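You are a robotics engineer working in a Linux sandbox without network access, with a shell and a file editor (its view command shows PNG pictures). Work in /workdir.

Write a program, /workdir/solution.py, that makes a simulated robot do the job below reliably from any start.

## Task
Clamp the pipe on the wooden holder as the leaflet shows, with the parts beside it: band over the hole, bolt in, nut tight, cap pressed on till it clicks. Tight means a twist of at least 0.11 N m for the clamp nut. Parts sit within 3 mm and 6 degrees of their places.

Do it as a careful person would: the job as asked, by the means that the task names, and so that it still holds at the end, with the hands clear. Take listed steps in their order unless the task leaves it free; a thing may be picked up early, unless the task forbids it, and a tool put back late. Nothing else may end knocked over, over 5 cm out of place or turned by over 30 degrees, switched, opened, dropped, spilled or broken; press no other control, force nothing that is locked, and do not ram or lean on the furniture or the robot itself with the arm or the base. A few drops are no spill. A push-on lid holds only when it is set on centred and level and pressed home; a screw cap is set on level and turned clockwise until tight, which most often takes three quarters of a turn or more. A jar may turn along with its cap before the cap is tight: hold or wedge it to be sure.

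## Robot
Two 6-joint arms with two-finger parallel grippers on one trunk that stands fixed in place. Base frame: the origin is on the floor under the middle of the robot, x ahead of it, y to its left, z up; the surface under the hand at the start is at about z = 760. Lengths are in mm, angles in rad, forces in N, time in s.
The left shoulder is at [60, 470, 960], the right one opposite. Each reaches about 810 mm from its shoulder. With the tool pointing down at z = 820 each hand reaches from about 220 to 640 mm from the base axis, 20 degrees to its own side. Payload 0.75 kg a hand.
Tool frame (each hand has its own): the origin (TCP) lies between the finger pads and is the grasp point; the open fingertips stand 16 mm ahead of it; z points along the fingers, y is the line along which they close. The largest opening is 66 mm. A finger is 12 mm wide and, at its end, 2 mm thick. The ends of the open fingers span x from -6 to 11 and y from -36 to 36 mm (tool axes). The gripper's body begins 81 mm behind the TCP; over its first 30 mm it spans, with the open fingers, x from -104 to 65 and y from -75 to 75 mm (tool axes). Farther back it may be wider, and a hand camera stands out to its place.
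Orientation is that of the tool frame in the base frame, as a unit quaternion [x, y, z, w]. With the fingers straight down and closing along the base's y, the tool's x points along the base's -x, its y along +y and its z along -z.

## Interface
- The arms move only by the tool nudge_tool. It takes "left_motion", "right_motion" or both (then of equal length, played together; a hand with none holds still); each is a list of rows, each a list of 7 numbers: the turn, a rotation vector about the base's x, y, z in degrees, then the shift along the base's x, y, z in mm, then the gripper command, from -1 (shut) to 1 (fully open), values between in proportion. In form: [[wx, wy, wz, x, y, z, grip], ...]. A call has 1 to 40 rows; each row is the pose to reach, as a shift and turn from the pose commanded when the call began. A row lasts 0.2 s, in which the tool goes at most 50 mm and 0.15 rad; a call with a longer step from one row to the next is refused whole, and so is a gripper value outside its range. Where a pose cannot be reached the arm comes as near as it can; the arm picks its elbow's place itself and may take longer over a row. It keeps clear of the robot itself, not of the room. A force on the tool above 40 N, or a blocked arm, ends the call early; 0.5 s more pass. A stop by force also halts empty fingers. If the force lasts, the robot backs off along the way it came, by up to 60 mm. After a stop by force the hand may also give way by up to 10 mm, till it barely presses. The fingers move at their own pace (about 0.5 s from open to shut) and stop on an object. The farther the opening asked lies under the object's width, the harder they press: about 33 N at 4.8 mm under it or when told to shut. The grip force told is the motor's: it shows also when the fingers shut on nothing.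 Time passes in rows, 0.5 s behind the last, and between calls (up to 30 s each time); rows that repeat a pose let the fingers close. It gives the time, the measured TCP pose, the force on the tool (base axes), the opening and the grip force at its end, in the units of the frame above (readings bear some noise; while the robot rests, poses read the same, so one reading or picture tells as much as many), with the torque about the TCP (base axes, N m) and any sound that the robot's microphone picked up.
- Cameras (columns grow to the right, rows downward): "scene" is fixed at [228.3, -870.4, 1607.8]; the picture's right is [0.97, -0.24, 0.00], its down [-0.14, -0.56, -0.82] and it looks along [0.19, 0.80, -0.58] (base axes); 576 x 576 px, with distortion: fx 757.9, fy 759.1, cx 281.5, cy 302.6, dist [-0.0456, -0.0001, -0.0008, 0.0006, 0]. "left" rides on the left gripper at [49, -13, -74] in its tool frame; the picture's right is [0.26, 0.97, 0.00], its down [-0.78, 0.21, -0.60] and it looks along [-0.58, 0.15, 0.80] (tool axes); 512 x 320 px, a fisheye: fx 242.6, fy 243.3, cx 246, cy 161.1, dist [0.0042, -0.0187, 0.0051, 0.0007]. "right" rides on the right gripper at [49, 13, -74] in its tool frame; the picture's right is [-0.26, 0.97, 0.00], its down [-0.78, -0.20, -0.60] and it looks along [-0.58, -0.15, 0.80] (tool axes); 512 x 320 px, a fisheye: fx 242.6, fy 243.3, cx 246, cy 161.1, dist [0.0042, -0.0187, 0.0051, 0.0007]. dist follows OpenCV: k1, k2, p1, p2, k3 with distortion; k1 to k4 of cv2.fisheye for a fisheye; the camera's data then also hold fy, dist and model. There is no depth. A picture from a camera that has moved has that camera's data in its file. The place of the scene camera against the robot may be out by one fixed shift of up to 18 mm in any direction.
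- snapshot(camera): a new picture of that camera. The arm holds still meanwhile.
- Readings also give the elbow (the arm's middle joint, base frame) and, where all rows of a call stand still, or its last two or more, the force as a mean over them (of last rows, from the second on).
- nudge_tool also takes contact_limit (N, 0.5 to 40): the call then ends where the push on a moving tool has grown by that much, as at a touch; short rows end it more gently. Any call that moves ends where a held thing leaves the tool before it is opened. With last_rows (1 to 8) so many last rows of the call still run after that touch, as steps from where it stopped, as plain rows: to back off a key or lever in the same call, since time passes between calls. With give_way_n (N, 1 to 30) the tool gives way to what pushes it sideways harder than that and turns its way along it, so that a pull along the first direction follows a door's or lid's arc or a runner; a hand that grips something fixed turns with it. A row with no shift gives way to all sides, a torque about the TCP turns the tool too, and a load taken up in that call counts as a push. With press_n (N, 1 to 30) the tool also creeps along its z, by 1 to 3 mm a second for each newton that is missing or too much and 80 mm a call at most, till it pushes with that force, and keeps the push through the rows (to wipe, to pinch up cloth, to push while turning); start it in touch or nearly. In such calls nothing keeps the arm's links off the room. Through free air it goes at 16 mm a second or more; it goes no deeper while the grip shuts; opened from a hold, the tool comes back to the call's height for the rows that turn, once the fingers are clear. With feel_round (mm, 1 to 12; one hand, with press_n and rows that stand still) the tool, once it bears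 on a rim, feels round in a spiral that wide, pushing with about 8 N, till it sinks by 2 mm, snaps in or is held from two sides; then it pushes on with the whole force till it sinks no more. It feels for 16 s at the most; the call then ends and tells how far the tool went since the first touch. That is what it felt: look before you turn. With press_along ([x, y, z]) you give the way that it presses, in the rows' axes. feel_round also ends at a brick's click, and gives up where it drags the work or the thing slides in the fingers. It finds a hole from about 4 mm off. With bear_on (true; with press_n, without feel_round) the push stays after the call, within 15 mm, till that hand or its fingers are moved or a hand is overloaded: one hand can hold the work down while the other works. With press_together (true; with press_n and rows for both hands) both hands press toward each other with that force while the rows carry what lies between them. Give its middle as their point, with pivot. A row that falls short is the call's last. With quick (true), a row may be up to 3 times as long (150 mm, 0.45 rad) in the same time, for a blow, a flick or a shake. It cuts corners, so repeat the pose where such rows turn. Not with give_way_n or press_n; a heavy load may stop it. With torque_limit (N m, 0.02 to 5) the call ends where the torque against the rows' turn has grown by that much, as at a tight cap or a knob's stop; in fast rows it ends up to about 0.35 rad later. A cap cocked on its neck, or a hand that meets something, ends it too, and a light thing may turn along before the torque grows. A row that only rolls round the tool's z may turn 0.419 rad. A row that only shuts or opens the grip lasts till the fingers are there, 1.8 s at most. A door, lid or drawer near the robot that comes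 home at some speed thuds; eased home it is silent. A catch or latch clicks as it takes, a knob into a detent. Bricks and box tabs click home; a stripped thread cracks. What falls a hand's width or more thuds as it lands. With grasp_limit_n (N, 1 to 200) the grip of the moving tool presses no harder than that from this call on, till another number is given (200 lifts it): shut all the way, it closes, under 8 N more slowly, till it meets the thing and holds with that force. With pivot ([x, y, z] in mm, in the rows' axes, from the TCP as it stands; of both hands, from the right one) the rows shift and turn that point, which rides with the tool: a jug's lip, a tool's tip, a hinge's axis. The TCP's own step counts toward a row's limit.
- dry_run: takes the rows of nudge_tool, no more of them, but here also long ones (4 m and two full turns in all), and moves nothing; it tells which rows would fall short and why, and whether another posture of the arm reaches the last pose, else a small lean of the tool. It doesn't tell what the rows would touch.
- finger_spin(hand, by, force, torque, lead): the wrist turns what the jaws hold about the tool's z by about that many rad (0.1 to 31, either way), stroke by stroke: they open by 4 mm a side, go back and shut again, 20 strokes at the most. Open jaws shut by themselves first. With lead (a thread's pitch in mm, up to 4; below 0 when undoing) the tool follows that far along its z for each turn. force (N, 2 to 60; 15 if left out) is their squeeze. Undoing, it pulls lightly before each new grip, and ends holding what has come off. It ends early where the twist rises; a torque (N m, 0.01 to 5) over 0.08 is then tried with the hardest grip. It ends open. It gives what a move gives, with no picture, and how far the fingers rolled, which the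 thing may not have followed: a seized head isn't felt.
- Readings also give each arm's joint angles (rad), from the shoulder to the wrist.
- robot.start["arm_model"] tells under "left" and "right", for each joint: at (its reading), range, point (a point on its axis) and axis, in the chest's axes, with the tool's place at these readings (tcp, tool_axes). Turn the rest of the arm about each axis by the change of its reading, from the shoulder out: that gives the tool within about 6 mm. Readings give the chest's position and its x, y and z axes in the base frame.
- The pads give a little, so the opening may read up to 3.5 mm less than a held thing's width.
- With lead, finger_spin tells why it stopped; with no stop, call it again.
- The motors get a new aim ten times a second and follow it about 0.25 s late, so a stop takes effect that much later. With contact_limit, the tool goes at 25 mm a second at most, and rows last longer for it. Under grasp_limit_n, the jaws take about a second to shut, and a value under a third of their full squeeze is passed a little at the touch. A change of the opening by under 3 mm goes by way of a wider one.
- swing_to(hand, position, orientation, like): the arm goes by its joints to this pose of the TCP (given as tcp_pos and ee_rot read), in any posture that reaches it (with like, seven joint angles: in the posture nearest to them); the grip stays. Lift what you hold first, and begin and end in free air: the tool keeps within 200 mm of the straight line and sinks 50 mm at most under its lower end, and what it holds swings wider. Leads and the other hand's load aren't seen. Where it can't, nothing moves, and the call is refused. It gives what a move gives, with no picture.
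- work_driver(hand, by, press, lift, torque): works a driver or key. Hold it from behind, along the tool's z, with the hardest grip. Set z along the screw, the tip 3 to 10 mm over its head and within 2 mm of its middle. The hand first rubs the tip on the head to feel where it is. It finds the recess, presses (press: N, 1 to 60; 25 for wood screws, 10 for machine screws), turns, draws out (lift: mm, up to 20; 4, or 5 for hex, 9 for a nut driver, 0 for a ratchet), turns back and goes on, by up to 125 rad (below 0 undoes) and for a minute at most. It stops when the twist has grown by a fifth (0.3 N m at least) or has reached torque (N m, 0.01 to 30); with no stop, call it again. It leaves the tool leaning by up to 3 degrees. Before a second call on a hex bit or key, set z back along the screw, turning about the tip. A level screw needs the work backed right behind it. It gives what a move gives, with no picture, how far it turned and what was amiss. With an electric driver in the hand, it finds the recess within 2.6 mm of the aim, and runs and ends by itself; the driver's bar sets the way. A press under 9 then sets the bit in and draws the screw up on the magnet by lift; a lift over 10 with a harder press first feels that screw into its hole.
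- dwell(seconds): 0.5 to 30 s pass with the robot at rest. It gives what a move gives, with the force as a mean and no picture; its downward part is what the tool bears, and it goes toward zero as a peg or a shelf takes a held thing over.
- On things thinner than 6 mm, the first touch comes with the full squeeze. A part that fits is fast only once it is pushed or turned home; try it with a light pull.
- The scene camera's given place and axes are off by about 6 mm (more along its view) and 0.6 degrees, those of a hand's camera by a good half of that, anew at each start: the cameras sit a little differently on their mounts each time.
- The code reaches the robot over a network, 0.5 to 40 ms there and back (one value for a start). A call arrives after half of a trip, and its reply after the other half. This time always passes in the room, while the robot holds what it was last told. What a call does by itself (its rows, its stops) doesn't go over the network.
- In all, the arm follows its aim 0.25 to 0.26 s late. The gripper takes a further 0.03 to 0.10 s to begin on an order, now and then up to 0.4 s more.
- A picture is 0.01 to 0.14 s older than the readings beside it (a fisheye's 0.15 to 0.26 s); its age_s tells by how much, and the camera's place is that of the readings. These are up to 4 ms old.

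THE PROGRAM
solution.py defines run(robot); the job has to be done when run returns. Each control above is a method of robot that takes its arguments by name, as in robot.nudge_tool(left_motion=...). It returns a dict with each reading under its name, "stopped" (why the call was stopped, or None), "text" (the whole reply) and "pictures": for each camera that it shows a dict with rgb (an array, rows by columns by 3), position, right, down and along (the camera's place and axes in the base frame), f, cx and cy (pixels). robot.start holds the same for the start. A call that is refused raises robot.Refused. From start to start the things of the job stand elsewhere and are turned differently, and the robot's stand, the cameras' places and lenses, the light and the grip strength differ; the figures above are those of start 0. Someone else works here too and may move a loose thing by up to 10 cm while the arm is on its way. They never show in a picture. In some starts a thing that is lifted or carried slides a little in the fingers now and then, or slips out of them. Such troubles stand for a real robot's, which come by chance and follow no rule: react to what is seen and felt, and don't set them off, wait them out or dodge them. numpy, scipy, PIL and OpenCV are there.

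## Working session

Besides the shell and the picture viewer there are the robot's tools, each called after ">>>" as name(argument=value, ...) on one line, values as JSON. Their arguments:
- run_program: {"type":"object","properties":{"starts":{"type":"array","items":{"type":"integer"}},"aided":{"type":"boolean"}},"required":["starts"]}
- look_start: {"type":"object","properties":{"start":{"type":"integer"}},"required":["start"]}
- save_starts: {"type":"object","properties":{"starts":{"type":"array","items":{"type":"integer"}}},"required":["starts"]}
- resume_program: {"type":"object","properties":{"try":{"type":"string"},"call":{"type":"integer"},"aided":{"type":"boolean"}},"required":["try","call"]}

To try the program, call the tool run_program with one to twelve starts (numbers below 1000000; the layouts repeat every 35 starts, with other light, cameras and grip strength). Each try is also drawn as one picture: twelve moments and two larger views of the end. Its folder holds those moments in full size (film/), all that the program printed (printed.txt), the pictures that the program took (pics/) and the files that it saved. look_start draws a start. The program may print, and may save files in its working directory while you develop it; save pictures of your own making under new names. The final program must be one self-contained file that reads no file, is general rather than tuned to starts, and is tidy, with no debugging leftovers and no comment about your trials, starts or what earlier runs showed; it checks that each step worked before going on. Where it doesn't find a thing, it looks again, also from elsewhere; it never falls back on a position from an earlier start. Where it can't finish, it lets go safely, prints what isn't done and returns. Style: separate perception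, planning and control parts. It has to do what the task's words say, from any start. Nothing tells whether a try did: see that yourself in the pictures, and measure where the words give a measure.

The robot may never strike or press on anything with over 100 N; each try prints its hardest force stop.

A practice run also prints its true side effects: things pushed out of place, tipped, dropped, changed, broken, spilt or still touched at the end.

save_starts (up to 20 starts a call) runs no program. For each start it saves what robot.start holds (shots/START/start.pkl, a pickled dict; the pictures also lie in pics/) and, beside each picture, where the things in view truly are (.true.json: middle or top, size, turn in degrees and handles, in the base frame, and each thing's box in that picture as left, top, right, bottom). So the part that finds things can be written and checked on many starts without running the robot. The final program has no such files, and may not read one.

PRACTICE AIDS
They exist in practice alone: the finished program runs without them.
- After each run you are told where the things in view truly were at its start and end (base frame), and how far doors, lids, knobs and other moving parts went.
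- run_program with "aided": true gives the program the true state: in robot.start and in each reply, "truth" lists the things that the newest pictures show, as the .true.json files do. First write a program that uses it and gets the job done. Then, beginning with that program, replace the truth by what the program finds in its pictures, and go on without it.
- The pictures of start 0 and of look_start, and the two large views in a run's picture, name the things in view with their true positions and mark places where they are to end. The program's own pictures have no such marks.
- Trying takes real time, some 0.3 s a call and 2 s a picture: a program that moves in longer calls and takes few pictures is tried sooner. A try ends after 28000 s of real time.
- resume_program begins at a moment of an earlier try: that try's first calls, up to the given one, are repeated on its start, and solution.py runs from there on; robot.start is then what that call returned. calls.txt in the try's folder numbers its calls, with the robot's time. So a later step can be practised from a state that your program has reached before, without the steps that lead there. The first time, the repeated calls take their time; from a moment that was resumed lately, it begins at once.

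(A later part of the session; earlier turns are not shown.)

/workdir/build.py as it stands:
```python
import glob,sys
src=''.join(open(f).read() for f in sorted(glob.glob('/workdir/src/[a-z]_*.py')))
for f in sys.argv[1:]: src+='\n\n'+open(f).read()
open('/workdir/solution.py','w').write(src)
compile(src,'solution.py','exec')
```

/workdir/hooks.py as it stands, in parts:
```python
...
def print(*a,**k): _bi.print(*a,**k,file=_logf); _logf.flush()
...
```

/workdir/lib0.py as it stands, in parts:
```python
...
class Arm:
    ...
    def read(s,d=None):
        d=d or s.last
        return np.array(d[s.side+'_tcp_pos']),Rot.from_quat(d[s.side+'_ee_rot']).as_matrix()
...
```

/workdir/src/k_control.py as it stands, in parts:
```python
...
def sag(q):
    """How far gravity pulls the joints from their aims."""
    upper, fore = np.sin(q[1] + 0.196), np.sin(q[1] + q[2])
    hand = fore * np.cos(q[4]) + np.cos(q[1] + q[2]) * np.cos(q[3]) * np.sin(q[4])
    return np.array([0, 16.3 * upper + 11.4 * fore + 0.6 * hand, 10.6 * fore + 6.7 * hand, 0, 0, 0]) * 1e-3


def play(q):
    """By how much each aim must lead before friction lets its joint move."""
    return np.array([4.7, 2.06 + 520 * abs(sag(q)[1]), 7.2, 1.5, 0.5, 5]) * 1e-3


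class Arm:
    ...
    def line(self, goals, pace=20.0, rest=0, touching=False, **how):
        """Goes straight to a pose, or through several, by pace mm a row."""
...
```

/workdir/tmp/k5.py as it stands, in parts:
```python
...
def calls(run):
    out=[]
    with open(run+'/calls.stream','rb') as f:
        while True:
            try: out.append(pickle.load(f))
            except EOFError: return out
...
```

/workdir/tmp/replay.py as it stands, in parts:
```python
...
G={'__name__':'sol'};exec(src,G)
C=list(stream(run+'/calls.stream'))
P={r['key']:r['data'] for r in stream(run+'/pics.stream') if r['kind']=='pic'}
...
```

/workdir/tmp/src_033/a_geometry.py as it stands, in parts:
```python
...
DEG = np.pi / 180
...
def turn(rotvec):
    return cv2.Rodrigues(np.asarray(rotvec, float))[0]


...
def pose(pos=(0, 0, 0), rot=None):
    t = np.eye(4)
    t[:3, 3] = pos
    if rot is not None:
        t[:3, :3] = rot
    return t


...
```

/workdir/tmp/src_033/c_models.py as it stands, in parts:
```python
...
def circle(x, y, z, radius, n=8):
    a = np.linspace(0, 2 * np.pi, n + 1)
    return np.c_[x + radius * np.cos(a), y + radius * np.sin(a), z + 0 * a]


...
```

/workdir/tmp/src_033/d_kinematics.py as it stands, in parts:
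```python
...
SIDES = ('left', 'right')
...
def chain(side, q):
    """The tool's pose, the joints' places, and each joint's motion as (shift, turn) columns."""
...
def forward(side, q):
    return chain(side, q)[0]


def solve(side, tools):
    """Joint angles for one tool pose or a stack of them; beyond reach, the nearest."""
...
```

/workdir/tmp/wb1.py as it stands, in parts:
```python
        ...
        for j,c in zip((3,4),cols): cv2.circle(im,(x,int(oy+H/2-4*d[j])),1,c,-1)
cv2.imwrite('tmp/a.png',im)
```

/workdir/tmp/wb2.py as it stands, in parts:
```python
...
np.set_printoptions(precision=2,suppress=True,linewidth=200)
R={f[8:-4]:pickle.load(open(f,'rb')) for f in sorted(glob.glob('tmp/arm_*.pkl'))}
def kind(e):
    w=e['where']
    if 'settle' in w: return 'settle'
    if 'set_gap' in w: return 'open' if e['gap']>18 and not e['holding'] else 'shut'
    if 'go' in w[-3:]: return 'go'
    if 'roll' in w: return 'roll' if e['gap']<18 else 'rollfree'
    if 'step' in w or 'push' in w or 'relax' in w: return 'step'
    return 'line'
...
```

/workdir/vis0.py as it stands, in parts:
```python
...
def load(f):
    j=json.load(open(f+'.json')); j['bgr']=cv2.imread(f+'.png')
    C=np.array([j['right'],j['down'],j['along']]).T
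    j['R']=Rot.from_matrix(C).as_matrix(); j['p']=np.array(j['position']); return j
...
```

```bash
cd /workdir && cat > tmp/wb3.py <<'E'
import pickle,glob,numpy as np,cv2,sys
from scipy.optimize import least_squares
np.set_printoptions(precision=2,suppress=True,linewidth=200)
exec(open('tmp/src_032/a_geometry.py').read()+open('tmp/src_032/d_kinematics.py').read())
TIP_Z=16.3
exec(open('tmp/src_032/k_control.py').read())
def stream(f):
    with open(f,'rb') as h:
        while True:
            try: yield pickle.load(h)
            except EOFError: return
def kind(e):
    w=e['where']
    if 'settle' in w: return 'settle'
    if 'set_gap' in w: return 'open' if e['gap']>18 and not e['holding'] else 'shut'
    if 'go' in w[-3:]: return 'go'
    if 'roll' in w: return 'roll' if e['gap']<18 else 'rollfree'
    if 'step' in w or 'push' in w or 'relax' in w: return 'step'
    return 'line'
fs=sorted(glob.glob('tmp/arm_*.pkl'))
W,H=520,150
im=np.full((H*((len(fs)+2)//3),W*3,3),255,np.uint8);ALL=[]
for k,f in enumerate(fs):
    L=pickle.load(open(f,'rb'));C=list(stream('runs/'+f[8:-4]+'/calls.stream'))
    ox,oy=k%3*W,k//3*H;N=L[-1]['n']
    for v in(-10,-5,0,5,10): cv2.line(im,(ox,oy+H//2-v*4),(ox+W-10,oy+H//2-v*4),(220,220,220) if v else (120,120,120))
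    cv2.putText(im,f[8:-4]+' n%d'%N,(ox+3,oy+12),0,0.4,(0,0,0))
    for side in SIDES:
        segs=[[]];T=None
        for e in L:
            if e['side']!=side: continue
            if not e['ran']: segs.append([]);T=forward(side,e['aim']);n0=e['n'];continue
            if T is None: T=forward(side,e['aim'])
            else:
                for c in C[n0+1:e['n']+1]:
                    if side+'_motion' in c[1]:
                        r=np.array(c[1][side+'_motion'][-1]);T=pose(T[:3,3]+r[3:6],turn(r[:3]*DEG)@T[:3,:3])
            n0=e['n'];e['T']=T;e['kind']=kind(e);segs[-1].append(e)
        for S in segs:
            F=[e for e in S if e['kind'] in('go','open','settle','rollfree') and e['q'][4]>0.5]
            if len(F)<12: continue
            Ts=np.array([e['T'] for e in F]);Q=np.array([e['q'] for e in F])
            res=lambda p:1000*(solve(side,pose(p)@Ts)-Q)[:,3:5].ravel()
            p=least_squares(res,np.zeros(3),loss='soft_l1',f_scale=3).x
            drift=np.array([forward(side,e['aim'])[:3,3]-e['T'][:3,3] for e in S])
            print(f[8:-4],side,len(F),'offset',p,'rms',res(p).reshape(-1,2).std(0),res(p).reshape(-1,2).mean(0),'learned mid',drift[len(drift)//2],'end',drift[-1])
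            cols=[(255,160,0),(255,0,0)] if side=='left' else [(0,180,255),(0,0,255)]
            for e in S:
                e['true']=solve(side,pose(p)@e['T']);e['run']=f[8:-4];ALL.append(e)
                x=ox+int(e['n']/N*(W-12));d=np.clip(1000*(e['true']-e['q']),-18,18)
                for j,c in zip((3,4),cols): cv2.circle(im,(x,int(oy+H/2-4*d[j])),1,c,-1)
cv2.imwrite('tmp/a.png',im);pickle.dump(ALL,open('tmp/armall.pk','wb'))
E
./py tmp/wb3.py
```

```text
031_start142 left 217 offset [ 4.15  4.45 -0.96] rms [2.84 4.53] [-0.06  0.  ] learned mid [0.21 0.66 0.57] end [ 0.11  0.84 -0.66]
031_start142 left 27 offset [5.09 2.85 1.5 ] rms [6.75 3.75] [1.67 0.63] learned mid [0. 0. 0.] end [ 0.18 -0.02  0.21]
031_start142 right 81 offset [ 1.53 -0.71 -0.64] rms [3.64 4.89] [-1.65 -0.03] learned mid [ 0.33 -0.26  0.24] end [ 0.88 -0.7   0.43]
031_start146 left 19 offset [ 0.64  0.46 -1.51] rms [3.46 5.94] [ 0.62 -0.93] learned mid [-0.43  0.31 -0.49] end [0.2  0.77 0.51]
031_start146 right 184 offset [-29.54 -31.08  21.84] rms [ 43.25 101.26] [23.49 -8.94] learned mid [ -2.24   2.32 -14.56] end [ -1.94   2.67 -13.45]
031_start146 right 20 offset [ 0.78  1.07 -1.13] rms [2.61 3.62] [2.66 0.65] learned mid [ 0.45  0.12 -0.64] end [ 0.5  -0.03 -1.  ]
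031_start148 left 121 offset [-0.39 -2.92 -0.62] rms [4.36 8.16] [2.52 0.14] learned mid [ 2.25 -2.44 -2.58] end [ 2.05 -2.94 -3.81]
031_start148 left 21 offset [ 6.22  7.33 -1.29] rms [4.46 7.19] [-0.58 -0.79] learned mid [-0.  0. -0.] end [-0.22  0.26 -1.2 ]
031_start148 left 15 offset [-3.47 -4.73  0.07] rms [2.96 3.51] [-1.21  0.37] learned mid [ 0.  0. -0.] end [-0.39 -0.13 -0.6 ]
031_start148 right 84 offset [  4.1   -6.54 -17.46] rms [ 9.31 26.23] [-1.5  -8.72] learned mid [ -1.2   -3.56 -16.72] end [ -2.19  -4.21 -17.42]
031_start155 left 412 offset [10.33  8.03 -1.62] rms [3.29 4.69] [0.77 0.11] learned mid [ 0.75 -0.64  2.16] end [ 0.61 -0.46  0.78]
031_start155 left 19 offset [ 1.54  0.46 -0.02] rms [5.34 5.19] [4.05 0.46] learned mid [-0.04  0.06 -0.52] end [ 0.12 -0.25 -0.35]
031_start155 right 134 offset [ -8.8   -5.09 -13.29] rms [ 6.   24.08] [ 1.99 -8.2 ] learned mid [ -6.83  -4.19 -15.3 ] end [ -7.15  -4.87 -16.  ]
032_start152 left 104 offset [ 1.33  2.17 -0.83] rms [2.79 6.56] [ 1.36 -0.46] learned mid [ 0.37  0.66 -0.47] end [ 0.14  0.89 -0.36]
032_start152 right 86 offset [-0.13  0.16 -0.36] rms [3.37 4.69] [ 1.24 -0.02] learned mid [-0.02  0.25 -0.76] end [-0.1  -0.43  0.6 ]
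032_start156 left 84 offset [-1.02 -1.14 -0.34] rms [2.54 4.22] [-0.15 -0.05] learned mid [-0.22  0.27  0.2 ] end [0.11 0.14 0.13]
032_start156 right 46 offset [-0.34  0.58  0.04] rms [3.92 5.35] [-0.11  0.19] learned mid [-0.06  0.1  -0.24] end [ 0.44 -0.37  0.16]
032_start157 left 108 offset [ 0.25 -0.3   0.08] rms [3.48 4.72] [0.58 0.13] learned mid [0.44 0.1  0.07] end [0.5  0.04 0.6 ]
032_start157 left 16 offset [ 0.04 -0.55 -0.87] rms [2.58 4.82] [ 0.6  -0.11] learned mid [-0. -0.  0.] end [-0.29  0.22 -0.46]
032_start157 right 50 offset [ 0.48  0.17 -1.06] rms [4.18 4.65] [0.04 0.52] learned mid [ 0.14 -0.19 -0.57] end [ 0.91 -0.06 -0.14]
032_start158 left 93 offset [ 0.3  -0.07 -0.61] rms [2.94 3.76] [-0.85 -0.16] learned mid [-0.23  0.41  0.04] end [-0.12  0.24 -0.21]
032_start158 left 17 offset [-1.57 -3.11  0.83] rms [4.54 3.07] [-2.36  0.4 ] learned mid [-0.  0.  0.] end [ 0.25  0.08 -0.27]
032_start158 right 72 offset [-0.3   0.52 -0.44] rms [5.04 5.47] [-0.51 -0.55] learned mid [ 0.05 -0.7  -0.18] end [ 0.52 -0.38  0.57]
032_start159 left 17 offset [ 2.42 -0.61 -1.06] rms [3.06 3.29] [-1.82  0.03] learned mid [-0.01  0.33  0.  ] end [-0.05 -0.1  -0.54]
032_start159 right 321 offset [-3.94  2.23  0.16] rms [3.08 5.15] [ 0.12 -0.24] learned mid [-1.21  0.2   3.01] end [-1.2   0.21  3.11]
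032_start159 right 22 offset [0.05 1.21 1.66] rms [7.29 3.76] [3.93 0.96] learned mid [ 0.26  0.12 -1.05] end [ 0.05  0.51 -0.75]
032_start161 left 93 offset [ 2.61  1.39 -1.23] rms [2.78 4.89] [-0.04  0.04] learned mid [ 0.17  0.33 -0.34] end [0.38 0.11 1.82]
032_start161 left 13 offset [ 1.3   0.51 -0.3 ] rms [3.74 5.1 ] [-0.11 -0.49] learned mid [ 0. -0.  0.] end [ 0.34  0.13 -0.44]
032_start161 right 48 offset [-0.07  0.39 -0.99] rms [4.37 4.49] [0.07 0.41] learned mid [-0.18 -0.22  0.35] end [ 0.39 -0.28  0.57]
032_start162 left 96 offset [ 0.61 -1.25 -1.03] rms [2.92 4.24] [-0.58  0.32] learned mid [ 0.13 -0.48 -0.43] end [ 0.54 -0.51  0.36]
032_start162 right 40 offset [-0.56  0.54  0.37] rms [4.38 5.89] [0.54 0.46] learned mid [-0.37 -0.15  0.13] end [ 0.56 -0.35  1.  ]
032_start163 left 130 offset [-1.23 -3.44  1.  ] rms [3.91 5.7 ] [1.5  0.24] learned mid [ 0.81 -1.32  0.5 ] end [ 0.75 -1.27 -0.07]
032_start163 left 12 offset [-6.84 -7.11  1.  ] rms [3.3  3.56] [-1.23 -0.59] learned mid [ 0. -0.  0.] end [ 0.29 -0.15  0.36]
032_start163 right 73 offset [ 4.55 -5.11  0.75] rms [195.13 278.68] [-193.39  141.51] learned mid [  4.49 -51.18 -11.18] end [  3.91 -50.4  -11.33]
032_start164 left 261 offset [ 0.94  2.89 -1.13] rms [4.73 5.33] [ 0.97 -0.32] learned mid [0.38 1.65 0.31] end [0.34 2.42 2.43]
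032_start164 left 14 offset [-4.96 -7.34  0.67] rms [3.28 3.62] [-2.43  0.14] learned mid [-0. -0.  0.] end [ 0.1  -0.05 -0.39]
032_start164 right 104 offset [-0.32 -0.21 -0.57] rms [4.03 4.9 ] [-2.36  0.16] learned mid [-0.48  0.01  0.17] end [-0.46 -0.9  -0.66]
032_start165 left 87 offset [-0.85 -1.58  0.21] rms [3.22 4.83] [-1.14 -0.15] learned mid [-0.39 -0.56  0.8 ] end [ 0.18 -0.24  0.63]
032_start165 left 36 offset [ 0.7  -0.89 -0.3 ] rms [3.38 4.22] [0.85 0.  ] learned mid [ 0.22 -0.2  -0.23] end [ 0.33 -0.74 -1.34]
032_start165 right 29 offset [-0.47  1.07 -1.52] rms [2.97 4.59] [-2.03 -0.15] learned mid [-0.3  -0.06 -0.87] end [-0.47 -0.42 -1.02]
```

View /workdir/tmp/a.png

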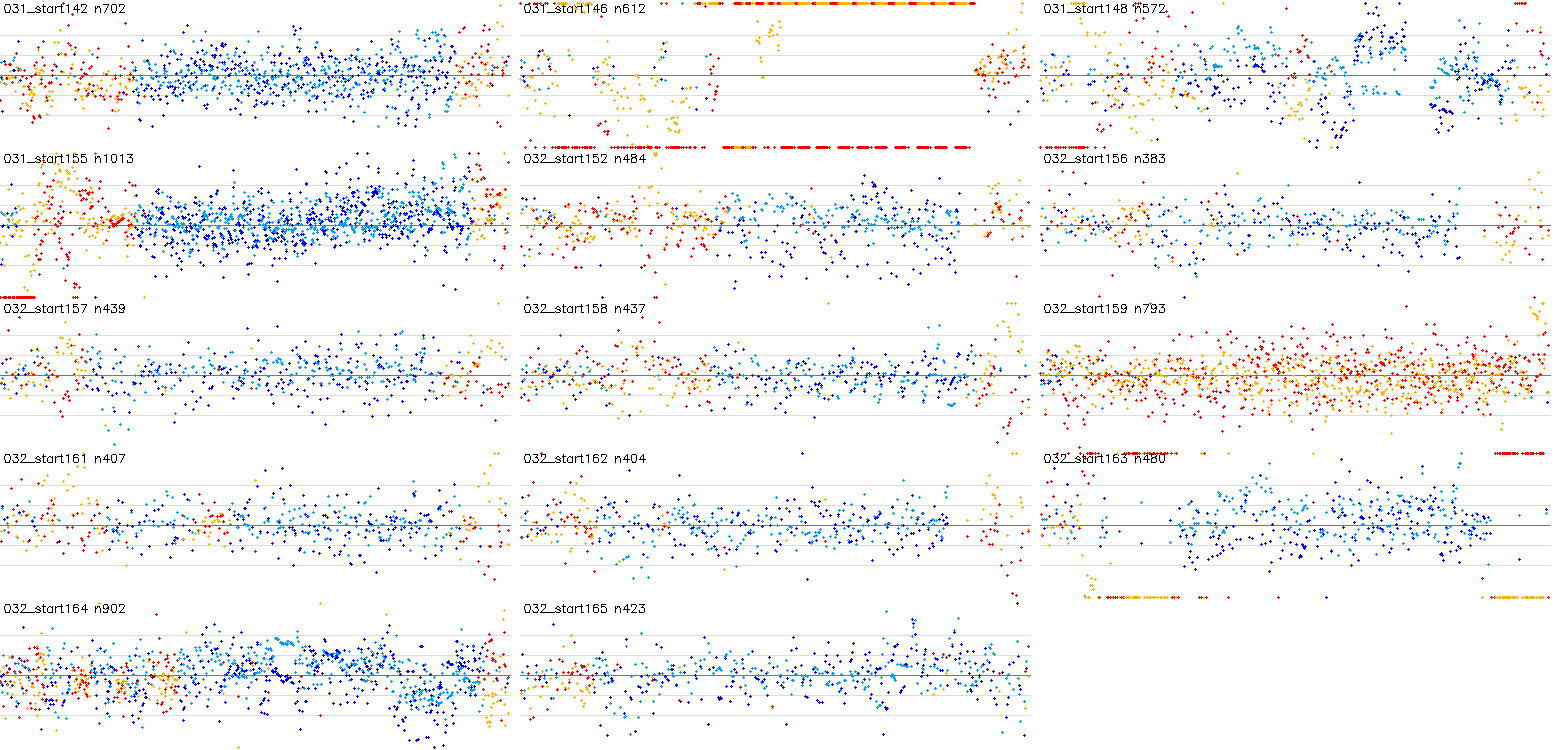

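```bash
cd /workdir && cat > tmp/wb4.py <<'E'
import pickle,numpy as np
np.set_printoptions(precision=2,suppress=True,linewidth=200)
exec(open('tmp/src_032/a_geometry.py').read()+open('tmp/src_032/d_kinematics.py').read())
TIP_Z=16.3
exec(open('tmp/src_032/k_control.py').read())
A=pickle.load(open('tmp/armall.pk','rb'))
bad={('031_start146','right'),('031_start148','right'),('031_start155','right'),('032_start163','right')}
F=[e for e in A if (e['run'],e['side']) not in bad and e['kind'] in('go','open','settle','rollfree') and e['q'][4]>0.5]
def feats(e,j):
    T,pl,mo=chain(e['side'],e['q']);ax=mo[3:,j]
    return [ax@np.cross(T[:3,k],-Z) for k in range(3)]+[1]
for j in(3,4):
    Xf=np.array([feats(e,j) for e in F]);y=np.array([1000*(e['q']-e['true'])[j] for e in F])
    c=np.linalg.lstsq(Xf,y,rcond=None)[0];print(j,c,y.std(),(y-Xf@c).std())
    for r in sorted({(e['run'],e['side']) for e in F}):
        m=np.array([(e['run'],e['side'])==r for e in F])
        if m.sum()>100:
            c=np.linalg.lstsq(Xf[m],y[m],rcond=None)[0];print('   ',r,m.sum(),c,'%.1f %.1f'%(y[m].std(),(y[m]-Xf[m]@c).std()))
# does the wrist make up for the big joints' shortfall?
D=np.array([1000*(e['q']-e['true']-sag(e['q'])) for e in F])
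print(np.corrcoef(D.T));print(D.mean(0),D.std(0))
Q=np.array([e['q'] for e in F])
for lo,hi in((.5,.75),(.75,.85),(.85,1),(1,1.2),(1.2,1.6),(1.6,3)):
    m=(Q[:,2]>lo)&(Q[:,2]<hi);print(lo,hi,m.sum(),D[m].mean(0),D[m].std(0),np.percentile(D[m,1],[10,90]),np.percentile(D[m,2],[10,90]),1000*play(Q[m].mean(0))[1])
E
./py tmp/wb4.py
```

```text
3 [-0.56  0.56  8.77  0.2 ] 3.852338703517305 3.6337581878878367
    ('031_start142', 'left') 244 [ -2.86 -15.17   1.86 -12.65] 3.5 3.3
    ('031_start148', 'left') 157 [-7.51  0.07 43.63  1.06] 4.5 2.5
    ('031_start155', 'left') 431 [  1.55 -12.69  16.72 -10.93] 3.5 3.4
    ('032_start152', 'left') 104 [-0.29  3.14 23.65  0.54] 2.8 2.3
    ('032_start157', 'left') 124 [-1.   -0.32 13.48 -1.11] 3.4 2.7
    ('032_start158', 'left') 110 [-0.47  0.76 -6.71  1.66] 3.3 3.2
    ('032_start159', 'right') 343 [ 0.87  5.31 12.48  3.73] 3.6 3.4
    ('032_start161', 'left') 106 [ 1.25  0.73 14.76  0.53] 2.9 2.8
    ('032_start163', 'left') 142 [-3.63 -0.82 20.64 -0.03] 3.9 2.7
    ('032_start164', 'left') 275 [ 3.03  4.89 14.19  0.01] 4.7 3.2
    ('032_start164', 'right') 104 [-1.32  1.04 11.57  1.87] 4.0 3.3
    ('032_start165', 'left') 123 [-0.74  0.61  9.11  0.28] 3.4 3.0
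4 [-0.55  0.95  2.95 -0.44] 5.114322265718728 5.057325171621718
    ('031_start142', 'left') 244 [7.74 0.22 0.14 6.02] 4.5 4.4
    ('031_start148', 'left') 157 [-7.99  0.37  0.64 -2.52] 7.7 5.1
    ('031_start155', 'left') 431 [14.54 -1.68 -4.48 12.21] 4.7 4.6
    ('032_start152', 'left') 104 [-4.89  4.34 15.86 -2.61] 6.6 5.0
    ('032_start157', 'left') 124 [ 0.12  1.95  3.17 -0.13] 4.7 4.5
    ('032_start158', 'left') 110 [-0.59 -0.57 -1.   -0.3 ] 3.7 3.6
    ('032_start159', 'right') 343 [4.57 1.36 3.85 3.32] 5.1 5.0
    ('032_start161', 'left') 106 [1.35 2.79 0.02 0.69] 4.9 4.3
    ('032_start163', 'left') 142 [-4.79 -0.38 15.04 -3.95] 5.6 5.0
    ('032_start164', 'left') 275 [ 2.5   4.13 -0.17  1.85] 5.3 4.4
    ('032_start164', 'right') 104 [-4.12 -0.8   1.82 -2.94] 4.9 4.5
    ('032_start165', 'left') 123 [-0.71  2.16  7.39 -0.4 ] 4.7 4.1
[[ 1.   -0.13  0.3  -0.01 -0.01  0.71]
 [-0.13  1.   -0.53 -0.11  0.12  0.01]
 [ 0.3  -0.53  1.    0.07 -0.5   0.16]
 [-0.01 -0.11  0.07  1.    0.01 -0.27]
 [-0.01  0.12 -0.5   0.01  1.   -0.01]
 [ 0.71  0.01  0.16 -0.27 -0.01  1.  ]]
[-4.52 -2.39 -1.62 -0.28  0.02 -1.9 ] [ 9.48  7.93  8.63  3.85  5.11 10.62]
0.5 0.75 200 [-5.63 -6.43  0.28  0.13  0.38 -3.24] [ 9.43 11.01 12.31  3.49  6.79  8.56] [-20.8    4.55] [-14.94  15.51] 15.840103102258144
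0.75 0.85 882 [-9.05 -1.61 -2.68 -0.32 -0.11 -4.67] [9.64 4.88 8.81 3.32 4.99 9.81] [-6.41  2.71] [-14.62   8.65] 15.61876502619905
0.85 1 614 [-4.72 -2.32 -2.59 -0.46 -0.11 -1.87] [ 9.39  6.06  7.67  4.07  5.38 10.02] [-9.42  1.89] [-12.42   8.37] 15.346966152346038
1 1.2 397 [-0.53 -1.69 -0.14 -1.03 -0.21  2.02] [ 6.04  9.37  7.74  4.85  5.95 11.36] [-16.52  10.19] [-10.44   9.62] 14.833828333834365
1.2 1.6 365 [-0.62 -4.89  1.28  0.54  0.39 -0.74] [ 5.83 10.13  7.87  4.14  4.47  9.3 ] [-17.91   9.44] [-9.6  10.61] 13.872471474186165
1.6 3 473 [-1.68 -0.87 -2.68 -0.13  0.15 -0.39] [10.14  8.8   8.01  3.26  3.62 12.3 ] [-13.84   9.16] [-11.76   8.6 ] 9.385028198713679
```

```bash
cd /workdir && diff -r src tmp/src_033; python3 build.py hooks.py && python3 lint.py | grep -v "unknown attribute"; wc solution.py
```

```text
diff -r src/k_control.py tmp/src_033/k_control.py
59c59
<         return self.aim - self._aim_for(self.q)
---
>         return self.aim + sag(self.q) - self.q
86,90c86
<         self.target, self.bias = self.q, np.zeros(6)
< 
<     def _aim_for(self, q):
<         """The aim at which joints without friction would come to rest at these readings."""
<         return q - sag(q) - self.bias
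---
>         self.target = self.q
138c134
<         lead, aims = np.clip(self.aim - self._aim_for(last), -play(last), play(last)), []
---
>         lead, aims = np.clip(self.aim + sag(last) - last, -play(last), play(last)), []
143c139
<             aims.append(self._aim_for(q) + lead + wound)
---
>             aims.append(q + lead + wound - sag(q))
157,158c153,154
<         """The wrist has little friction, so a free hand shows well how far from its aim it rests."""
<         self.bias = self.bias - 0.2 * WRIST * np.clip(self.lead, -0.008, 0.008)
---
>         """The wrist has little friction, so a free hand shows well where its aim is."""
>         self.aim = self.aim - 0.25 * WRIST * np.clip(self.lead, -0.008, 0.008)
229c225
<         return self._aim_for(self.q) + (1 - BIG) * np.clip(self.lead, -0.003, 0.003)
---
>         return self.q - sag(self.q) + (1 - BIG) * np.clip(self.lead, -0.003, 0.003)
255c251
<         return self._send(np.linspace(self.aim, self._aim_for(self.q) + lead, 7)[1:])
---
>         return self._send(np.linspace(self.aim, self.q + lead - sag(self.q), 7)[1:])
unused globals ['run']
unused methods []
unused attrs []
lines 2942 longest 119
  3065  17587 149044 solution.py
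```

```bash
cd /workdir && cat src/k_control.py
```

```text
# ======================================================================================
# Control: one arm
# ======================================================================================

SCATTER = np.array([2.7, 2.9, 3.9, 0, 0, 0]) * 1e-3      # how surely a big joint stops where it should
STIFFNESS = np.array([72, 360, 430, 108, 144, 27]) * 1e3   # N mm a radian
MOST_LEAD = 0.13   # a joint that trails its aim by much more counts as blocked
BIG = np.array([1, 1, 1, 0, 0, 0])
WRIST = np.array([0, 0, 0, 1, 1, 0])
ROLL = np.eye(6)[5]
SWING = 0.62       # how far a leaning hand swings round a nut, either way
OPEN_GAP = 66.0
FINGERTIPS = TIP_Z * Z


class Trouble(Exception):
    """A step did not work."""


class Lost(Trouble):
    """A thing is not where a hand could get at it."""


def sag(q):
    """How far gravity pulls the joints from their aims."""
    upper, fore = np.sin(q[1] + 0.196), np.sin(q[1] + q[2])
    hand = fore * np.cos(q[4]) + np.cos(q[1] + q[2]) * np.cos(q[3]) * np.sin(q[4])
    return np.array([0, 16.3 * upper + 11.4 * fore + 0.6 * hand, 10.6 * fore + 6.7 * hand, 0, 0, 0]) * 1e-3


def play(q):
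    """By how much each aim must lead before friction lets its joint move."""
    return np.array([4.7, 2.06 + 520 * abs(sag(q)[1]), 7.2, 1.5, 0.5, 5]) * 1e-3


class Arm:
    """Moves one arm; poses are true poses of the tool in the base frame.

    The joints are springs with friction: aim is where the motors were last sent, and target is
    where the joints were meant to get by that.
    """

    def __init__(self, robot, belief, side):
        self.robot, self.belief, self.side = robot, belief, side
        self.reply, self.heard, self.holding, self.partner = robot.start, '', None, None
        self.grip = float(np.clip(2 * self.gap / OPEN_GAP - 1, -1, 1))
        self.mount = inverse(forward(side, self._read())) @ Picture(robot.start['pictures'][side]).told
        belief.add_arm(side, self._read(), self.mount)
        self._anchor(DOWN)

    @property
    def q(self):
        return self.belief.joints[self.side]

    @property
    def lead(self):
        """How far the joints' springs are wound."""
        return self.aim - self._aim_for(self.q)

    @property
    def tool(self):
        return self.belief.at(self.side)

    @property
    def gap(self):
        return self.reply[self.side + '_finger_gap']

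    @property
    def twist(self):
        """The torque with which the wrist turns clockwise, in N m."""
        return -self.tool[:3, 2] @ self.reply[self.side + '_moment']

    def _read(self):
        """The joint angles, refined by the finer reading of the tool's place."""
        q = joints_of(self.side, self.reply)
        tool, _, motion = chain(self.side, q)
        rate = motion[:3] - skew(tool[:3, 3]) @ motion[3:]
        miss = self.reply[self.side + '_tcp_pos'] - tool[:3, 3]
        return q + rate.T @ np.linalg.solve(rate @ rate.T + 200 ** 2 * np.eye(3), miss)

    def _anchor(self, rot=None):
        """At the start and after a stop, the motors hold the arm where it stands."""
        told = forward(self.side, self.q - sag(self.q))
        self.aim = solve(self.side, pose(told[:3, 3] - 2 * Z, told[:3, :3] if rot is None else rot))
        self.target, self.bias = self.q, np.zeros(6)

    def _aim_for(self, q):
        """The aim at which joints without friction would come to rest at these readings."""
        return q - sag(q) - self.bias

    def notice(self, reply):
        self.reply = reply
        self.belief.moved(self.side, self._read())

    def _send(self, aims, **options):
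        """Plays joint aims as rows; tells whether they all ran."""
        steps = [self.aim]
        for aim in np.maximum(aims, (-9, -9, STRAIGHTEST, -9, -9, -9)):
            way = twist_of(inverse(forward(self.side, steps[-1])) @ forward(self.side, aim))
            n = int(max(np.linalg.norm(way[:3]) / 42, np.linalg.norm(way[3:]) / 0.14)) + 1
            steps += list(np.linspace(steps[-1], aim, n + 1)[1:])
        for first in range(0, len(steps) - 1, 40):
            start, *tools = (forward(self.side, aim) for aim in steps[first:first + 41])
            rows = [np.r_[rotvec_of(tool[:3, :3] @ start[:3, :3].T) / DEG, tool[:3, 3] - start[:3, 3],
                          self.grip].tolist() for tool in tools]
            try:
                reply = self.robot.nudge_tool(**{self.side + '_motion': rows}, **options)
            except self.robot.Refused as refusal:
                raise Trouble(f'a move was refused: {refusal}') from refusal
            self.aim = steps[first + len(rows)]
            self.notice(reply)
            self.partner.notice(reply)
            self.heard += str(reply.get('heard') or '')
            ran = not reply['stopped'] and 'out of reach' not in reply['text']
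            if not ran:
                self._anchor()
                break
        if self.holding and (self.gap < 3 or 'left the tool' in (reply['stopped'] or '')):
            name = self.unhand()
            self.belief.drop(name)
            raise Trouble(f'the {name} slipped out of the fingers')
        return ran

    def unhand(self):
        """The held part moves with the hand no longer; tells its name."""
        name, self.holding = self.holding, None
        self.belief.hang(name, 'holder')
        return name

    def follow(self, path, rest=0, touching=False, force=np.zeros(3)):
        """Goes through joint readings, leading each joint by the play of its friction.

        A force is added to what the hand exerts anyway; it keeps a sliding part from binding.
        """
        before = last = self.target if touching else self.q
        wound = self._wound(force, apply(self.tool, FINGERTIPS))
        lead, aims = np.clip(self.aim - self._aim_for(last), -play(last), play(last)), []
        for q in path:
            lead = lead + (np.sign(q - last) * play(q) - lead) * np.minimum(1, np.abs(q - last) / 0.002)
            lead = np.where(q == last, 0, lead)
            last = self.target = q
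            aims.append(self._aim_for(q) + lead + wound)
        ran = self._send(aims + aims[-1:] * rest)
        if ran and not touching:
            driven = BIG * (np.abs(lead) > 0.85 * play(last)) * (np.abs(self.q - before) > 0.004)
            self._learn(driven * np.clip(last - self.q, -0.006, 0.006))
            self._trim()
        return ran

    def _learn(self, short):
        """Joints that fall short in free air hint that the aim is not quite where it is reckoned."""
        wrist, reckoned = (chain(self.side, self.aim - share * short)[1][3] for share in (0.15, 0))
        self.aim = solve(self.side, pose(wrist - reckoned) @ forward(self.side, self.aim))

    def _trim(self):
        """The wrist has little friction, so a free hand shows well how far from its aim it rests."""
        self.bias = self.bias - 0.2 * WRIST * np.clip(self.lead, -0.008, 0.008)

    def line(self, goals, pace=20.0, rest=0, touching=False, **how):
        """Goes straight to a pose, or through several, by pace mm a row."""
        tools = [self.belief.tool_at(self.side, self.target) if touching else self.tool]
        for goal in np.reshape(goals, (-1, 4, 4)):
            start = tools[-1]
            way = twist_of(inverse(start) @ goal)
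            n = int(max(np.linalg.norm(way[:3]), 120 * np.linalg.norm(way[3:])) / pace) + 1
            tools += [slerp(start, goal, (k + 1) / n) for k in range(n)]
        path = self.belief.joints_for(self.side, tools[1:])
        path[:, 5] = np.unwrap(np.r_[self.q[5], path[:, 5]])[1:].clip(-3.1, 3.1)
        return self.follow(path, rest, touching, **how)

    def _rate(self, spot):
        """How a point that rides with the tool moves with the joints, and how the tool turns."""
        motion = chain(self.side, self.q + self.belief.values[self.side + ' arm'])[2]
        return np.vstack([motion[:3] - skew(spot) @ motion[3:], motion[3:]])

    def _wound(self, force, spot):
        """How far the joints' springs are wound when the hand exerts a force at a spot."""
        return self._rate(spot)[:3].T @ force / STIFFNESS

    def miss(self, goal, point=FINGERTIPS):
        """The shift that a point of the tool still lacks, and the turn."""
        tool = self.tool
        return np.r_[apply(goal, point) - apply(tool, point), rotvec_of(goal[:3, :3] @ tool[:3, :3].T)]

    def step(self, goal, within=1.0, point=FINGERTIPS, pace=12.0, rest=0):
        """Goes a short way, sparing the big joints where the wrist will do.

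        within tells how much a miss matters along x, y and z.
        """
        weights = np.r_[np.ones(3) / within, np.full(3, 30.0)]
        way = self.miss(goal, point)
        miss, rate = weights * way, weights[:, None] * self._rate(apply(self.tool, point))
        options = []
        for used in itertools.product((0, 1), (0, 1), (0, 1), [1], [1], [1]):
            moves = rate * used
            step = np.linalg.solve(moves.T @ moves + 8 ** 2 * np.eye(6), moves.T @ miss) * used
            options.append((np.sum((miss - rate @ step) ** 2) + np.sum((moves * SCATTER) ** 2), step))
        step = min(options, key=lambda option: option[0])[1]
        step += BIG * np.sign(step) * np.clip(np.sign(step) * self.lead - play(self.q), 0, 0.006)
        n = int(max(np.linalg.norm(way[:3]) / pace, np.abs(step).sum() / 0.08)) + 1
        self.target = self.q
        return self.follow(np.linspace(self.q, self.q + step, n + 1)[1:], rest, True)

    def settle(self, goal, within=1.0, point=FINGERTIPS, tries=7):
        """Steps toward a pose till it is reached within so many mm; tells whether it was."""
        for attempt in range(tries + 1):
            miss = self.miss(goal, point)
            if np.linalg.norm(np.r_[miss[:3] / within, 12 * miss[3:]]) < 1 + 0.12 * attempt:
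                return True
            if attempt == tries or not self.step(goal, within, point):
                break
            self._trim()
        return False

    def shove(self, goal, within, point=FINGERTIPS, most=(0.5, 3, 0)):
        """Settles a hand that slides something, adding up to most mm that friction kept back of a step."""
        extra = np.zeros(3)
        for _ in range(4):
            if np.all(np.abs(self.miss(goal, point)[:3]) < within):
                return
            self.step(pose(extra) @ goal, (1, 1, 1.5), point, 2, rest=1)
            miss = self.miss(goal, point)[:3]
            extra = np.clip(miss + extra * (extra * miss > 0), np.negative(most), most)

    def slack(self):
        """The aim at which the joints are unwound, so that the hand stays where it is."""
        self.target = self.q
        return self._aim_for(self.q) + (1 - BIG) * np.clip(self.lead, -0.003, 0.003)

    def roll(self, angle, pivot, pace=0.13, unwind=True, sway=0.0, **options):
        """Turns the downward hand clockwise round a point of it; tells whether it went all the way.

        Only the wrist moves, and near the middle of its range the waist too, by sway times as much.
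        """
        start = np.where(ROLL, self.aim, self.slack()) if unwind else self.aim
        first = self.tool
        wrist = np.linalg.inv(self._rate(apply(first, pivot))[[0, 1, 5], 3:])
        angles = np.linspace(0, angle, int(abs(angle) / pace) + 2)[1:]
        aims = start + np.outer(angles, ROLL)
        aims[:, 0] += sway * (np.clip(aims[:, 5], -SWING, SWING) - np.clip(start[5], -SWING, SWING))
        for (aim, turned), _ in itertools.product(zip(aims, angles), range(3)):
            tool = self.belief.tool_at(self.side, self.q + aim - start)
            short = wrap(heading_of(first) - turned - heading_of(tool))
            aim[3:] += wrist @ np.r_[apply(first - tool, pivot)[:2], short]
        self.target = self.target + aims[-1] - start
        aims[:, 0] += unwind * np.sign(aims[:, 0] - start[0]) * play(start)[0]
        return self._send(aims, **options)

    def push(self, force, spot):
        """Winds the joints so that the hand presses with this force where it bears on something."""
        wound = self._wound(force, spot)
        lead = np.clip(wound + np.clip(wound, -play(self.q), play(self.q)), -MOST_LEAD, MOST_LEAD)
        self.target = self.q
        return self._send(np.linspace(self.aim, self._aim_for(self.q) + lead, 7)[1:])

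    def relax(self):
        self._send([self.slack()] * 2)

    def set_gap(self, gap, rows=2):
        self.grip = float(np.clip(2 * gap / OPEN_GAP - 1, -1, 1))
        if self._send([self.slack()] * rows) or self._send([self.slack()] * rows):
            drift = BIG * (self.q - self.target)
            self._learn(np.clip(-2 * drift, -0.012, 0.012) * (np.abs(drift) > 0.0035))
            if gap:
                self._trim()
        return self.gap
```

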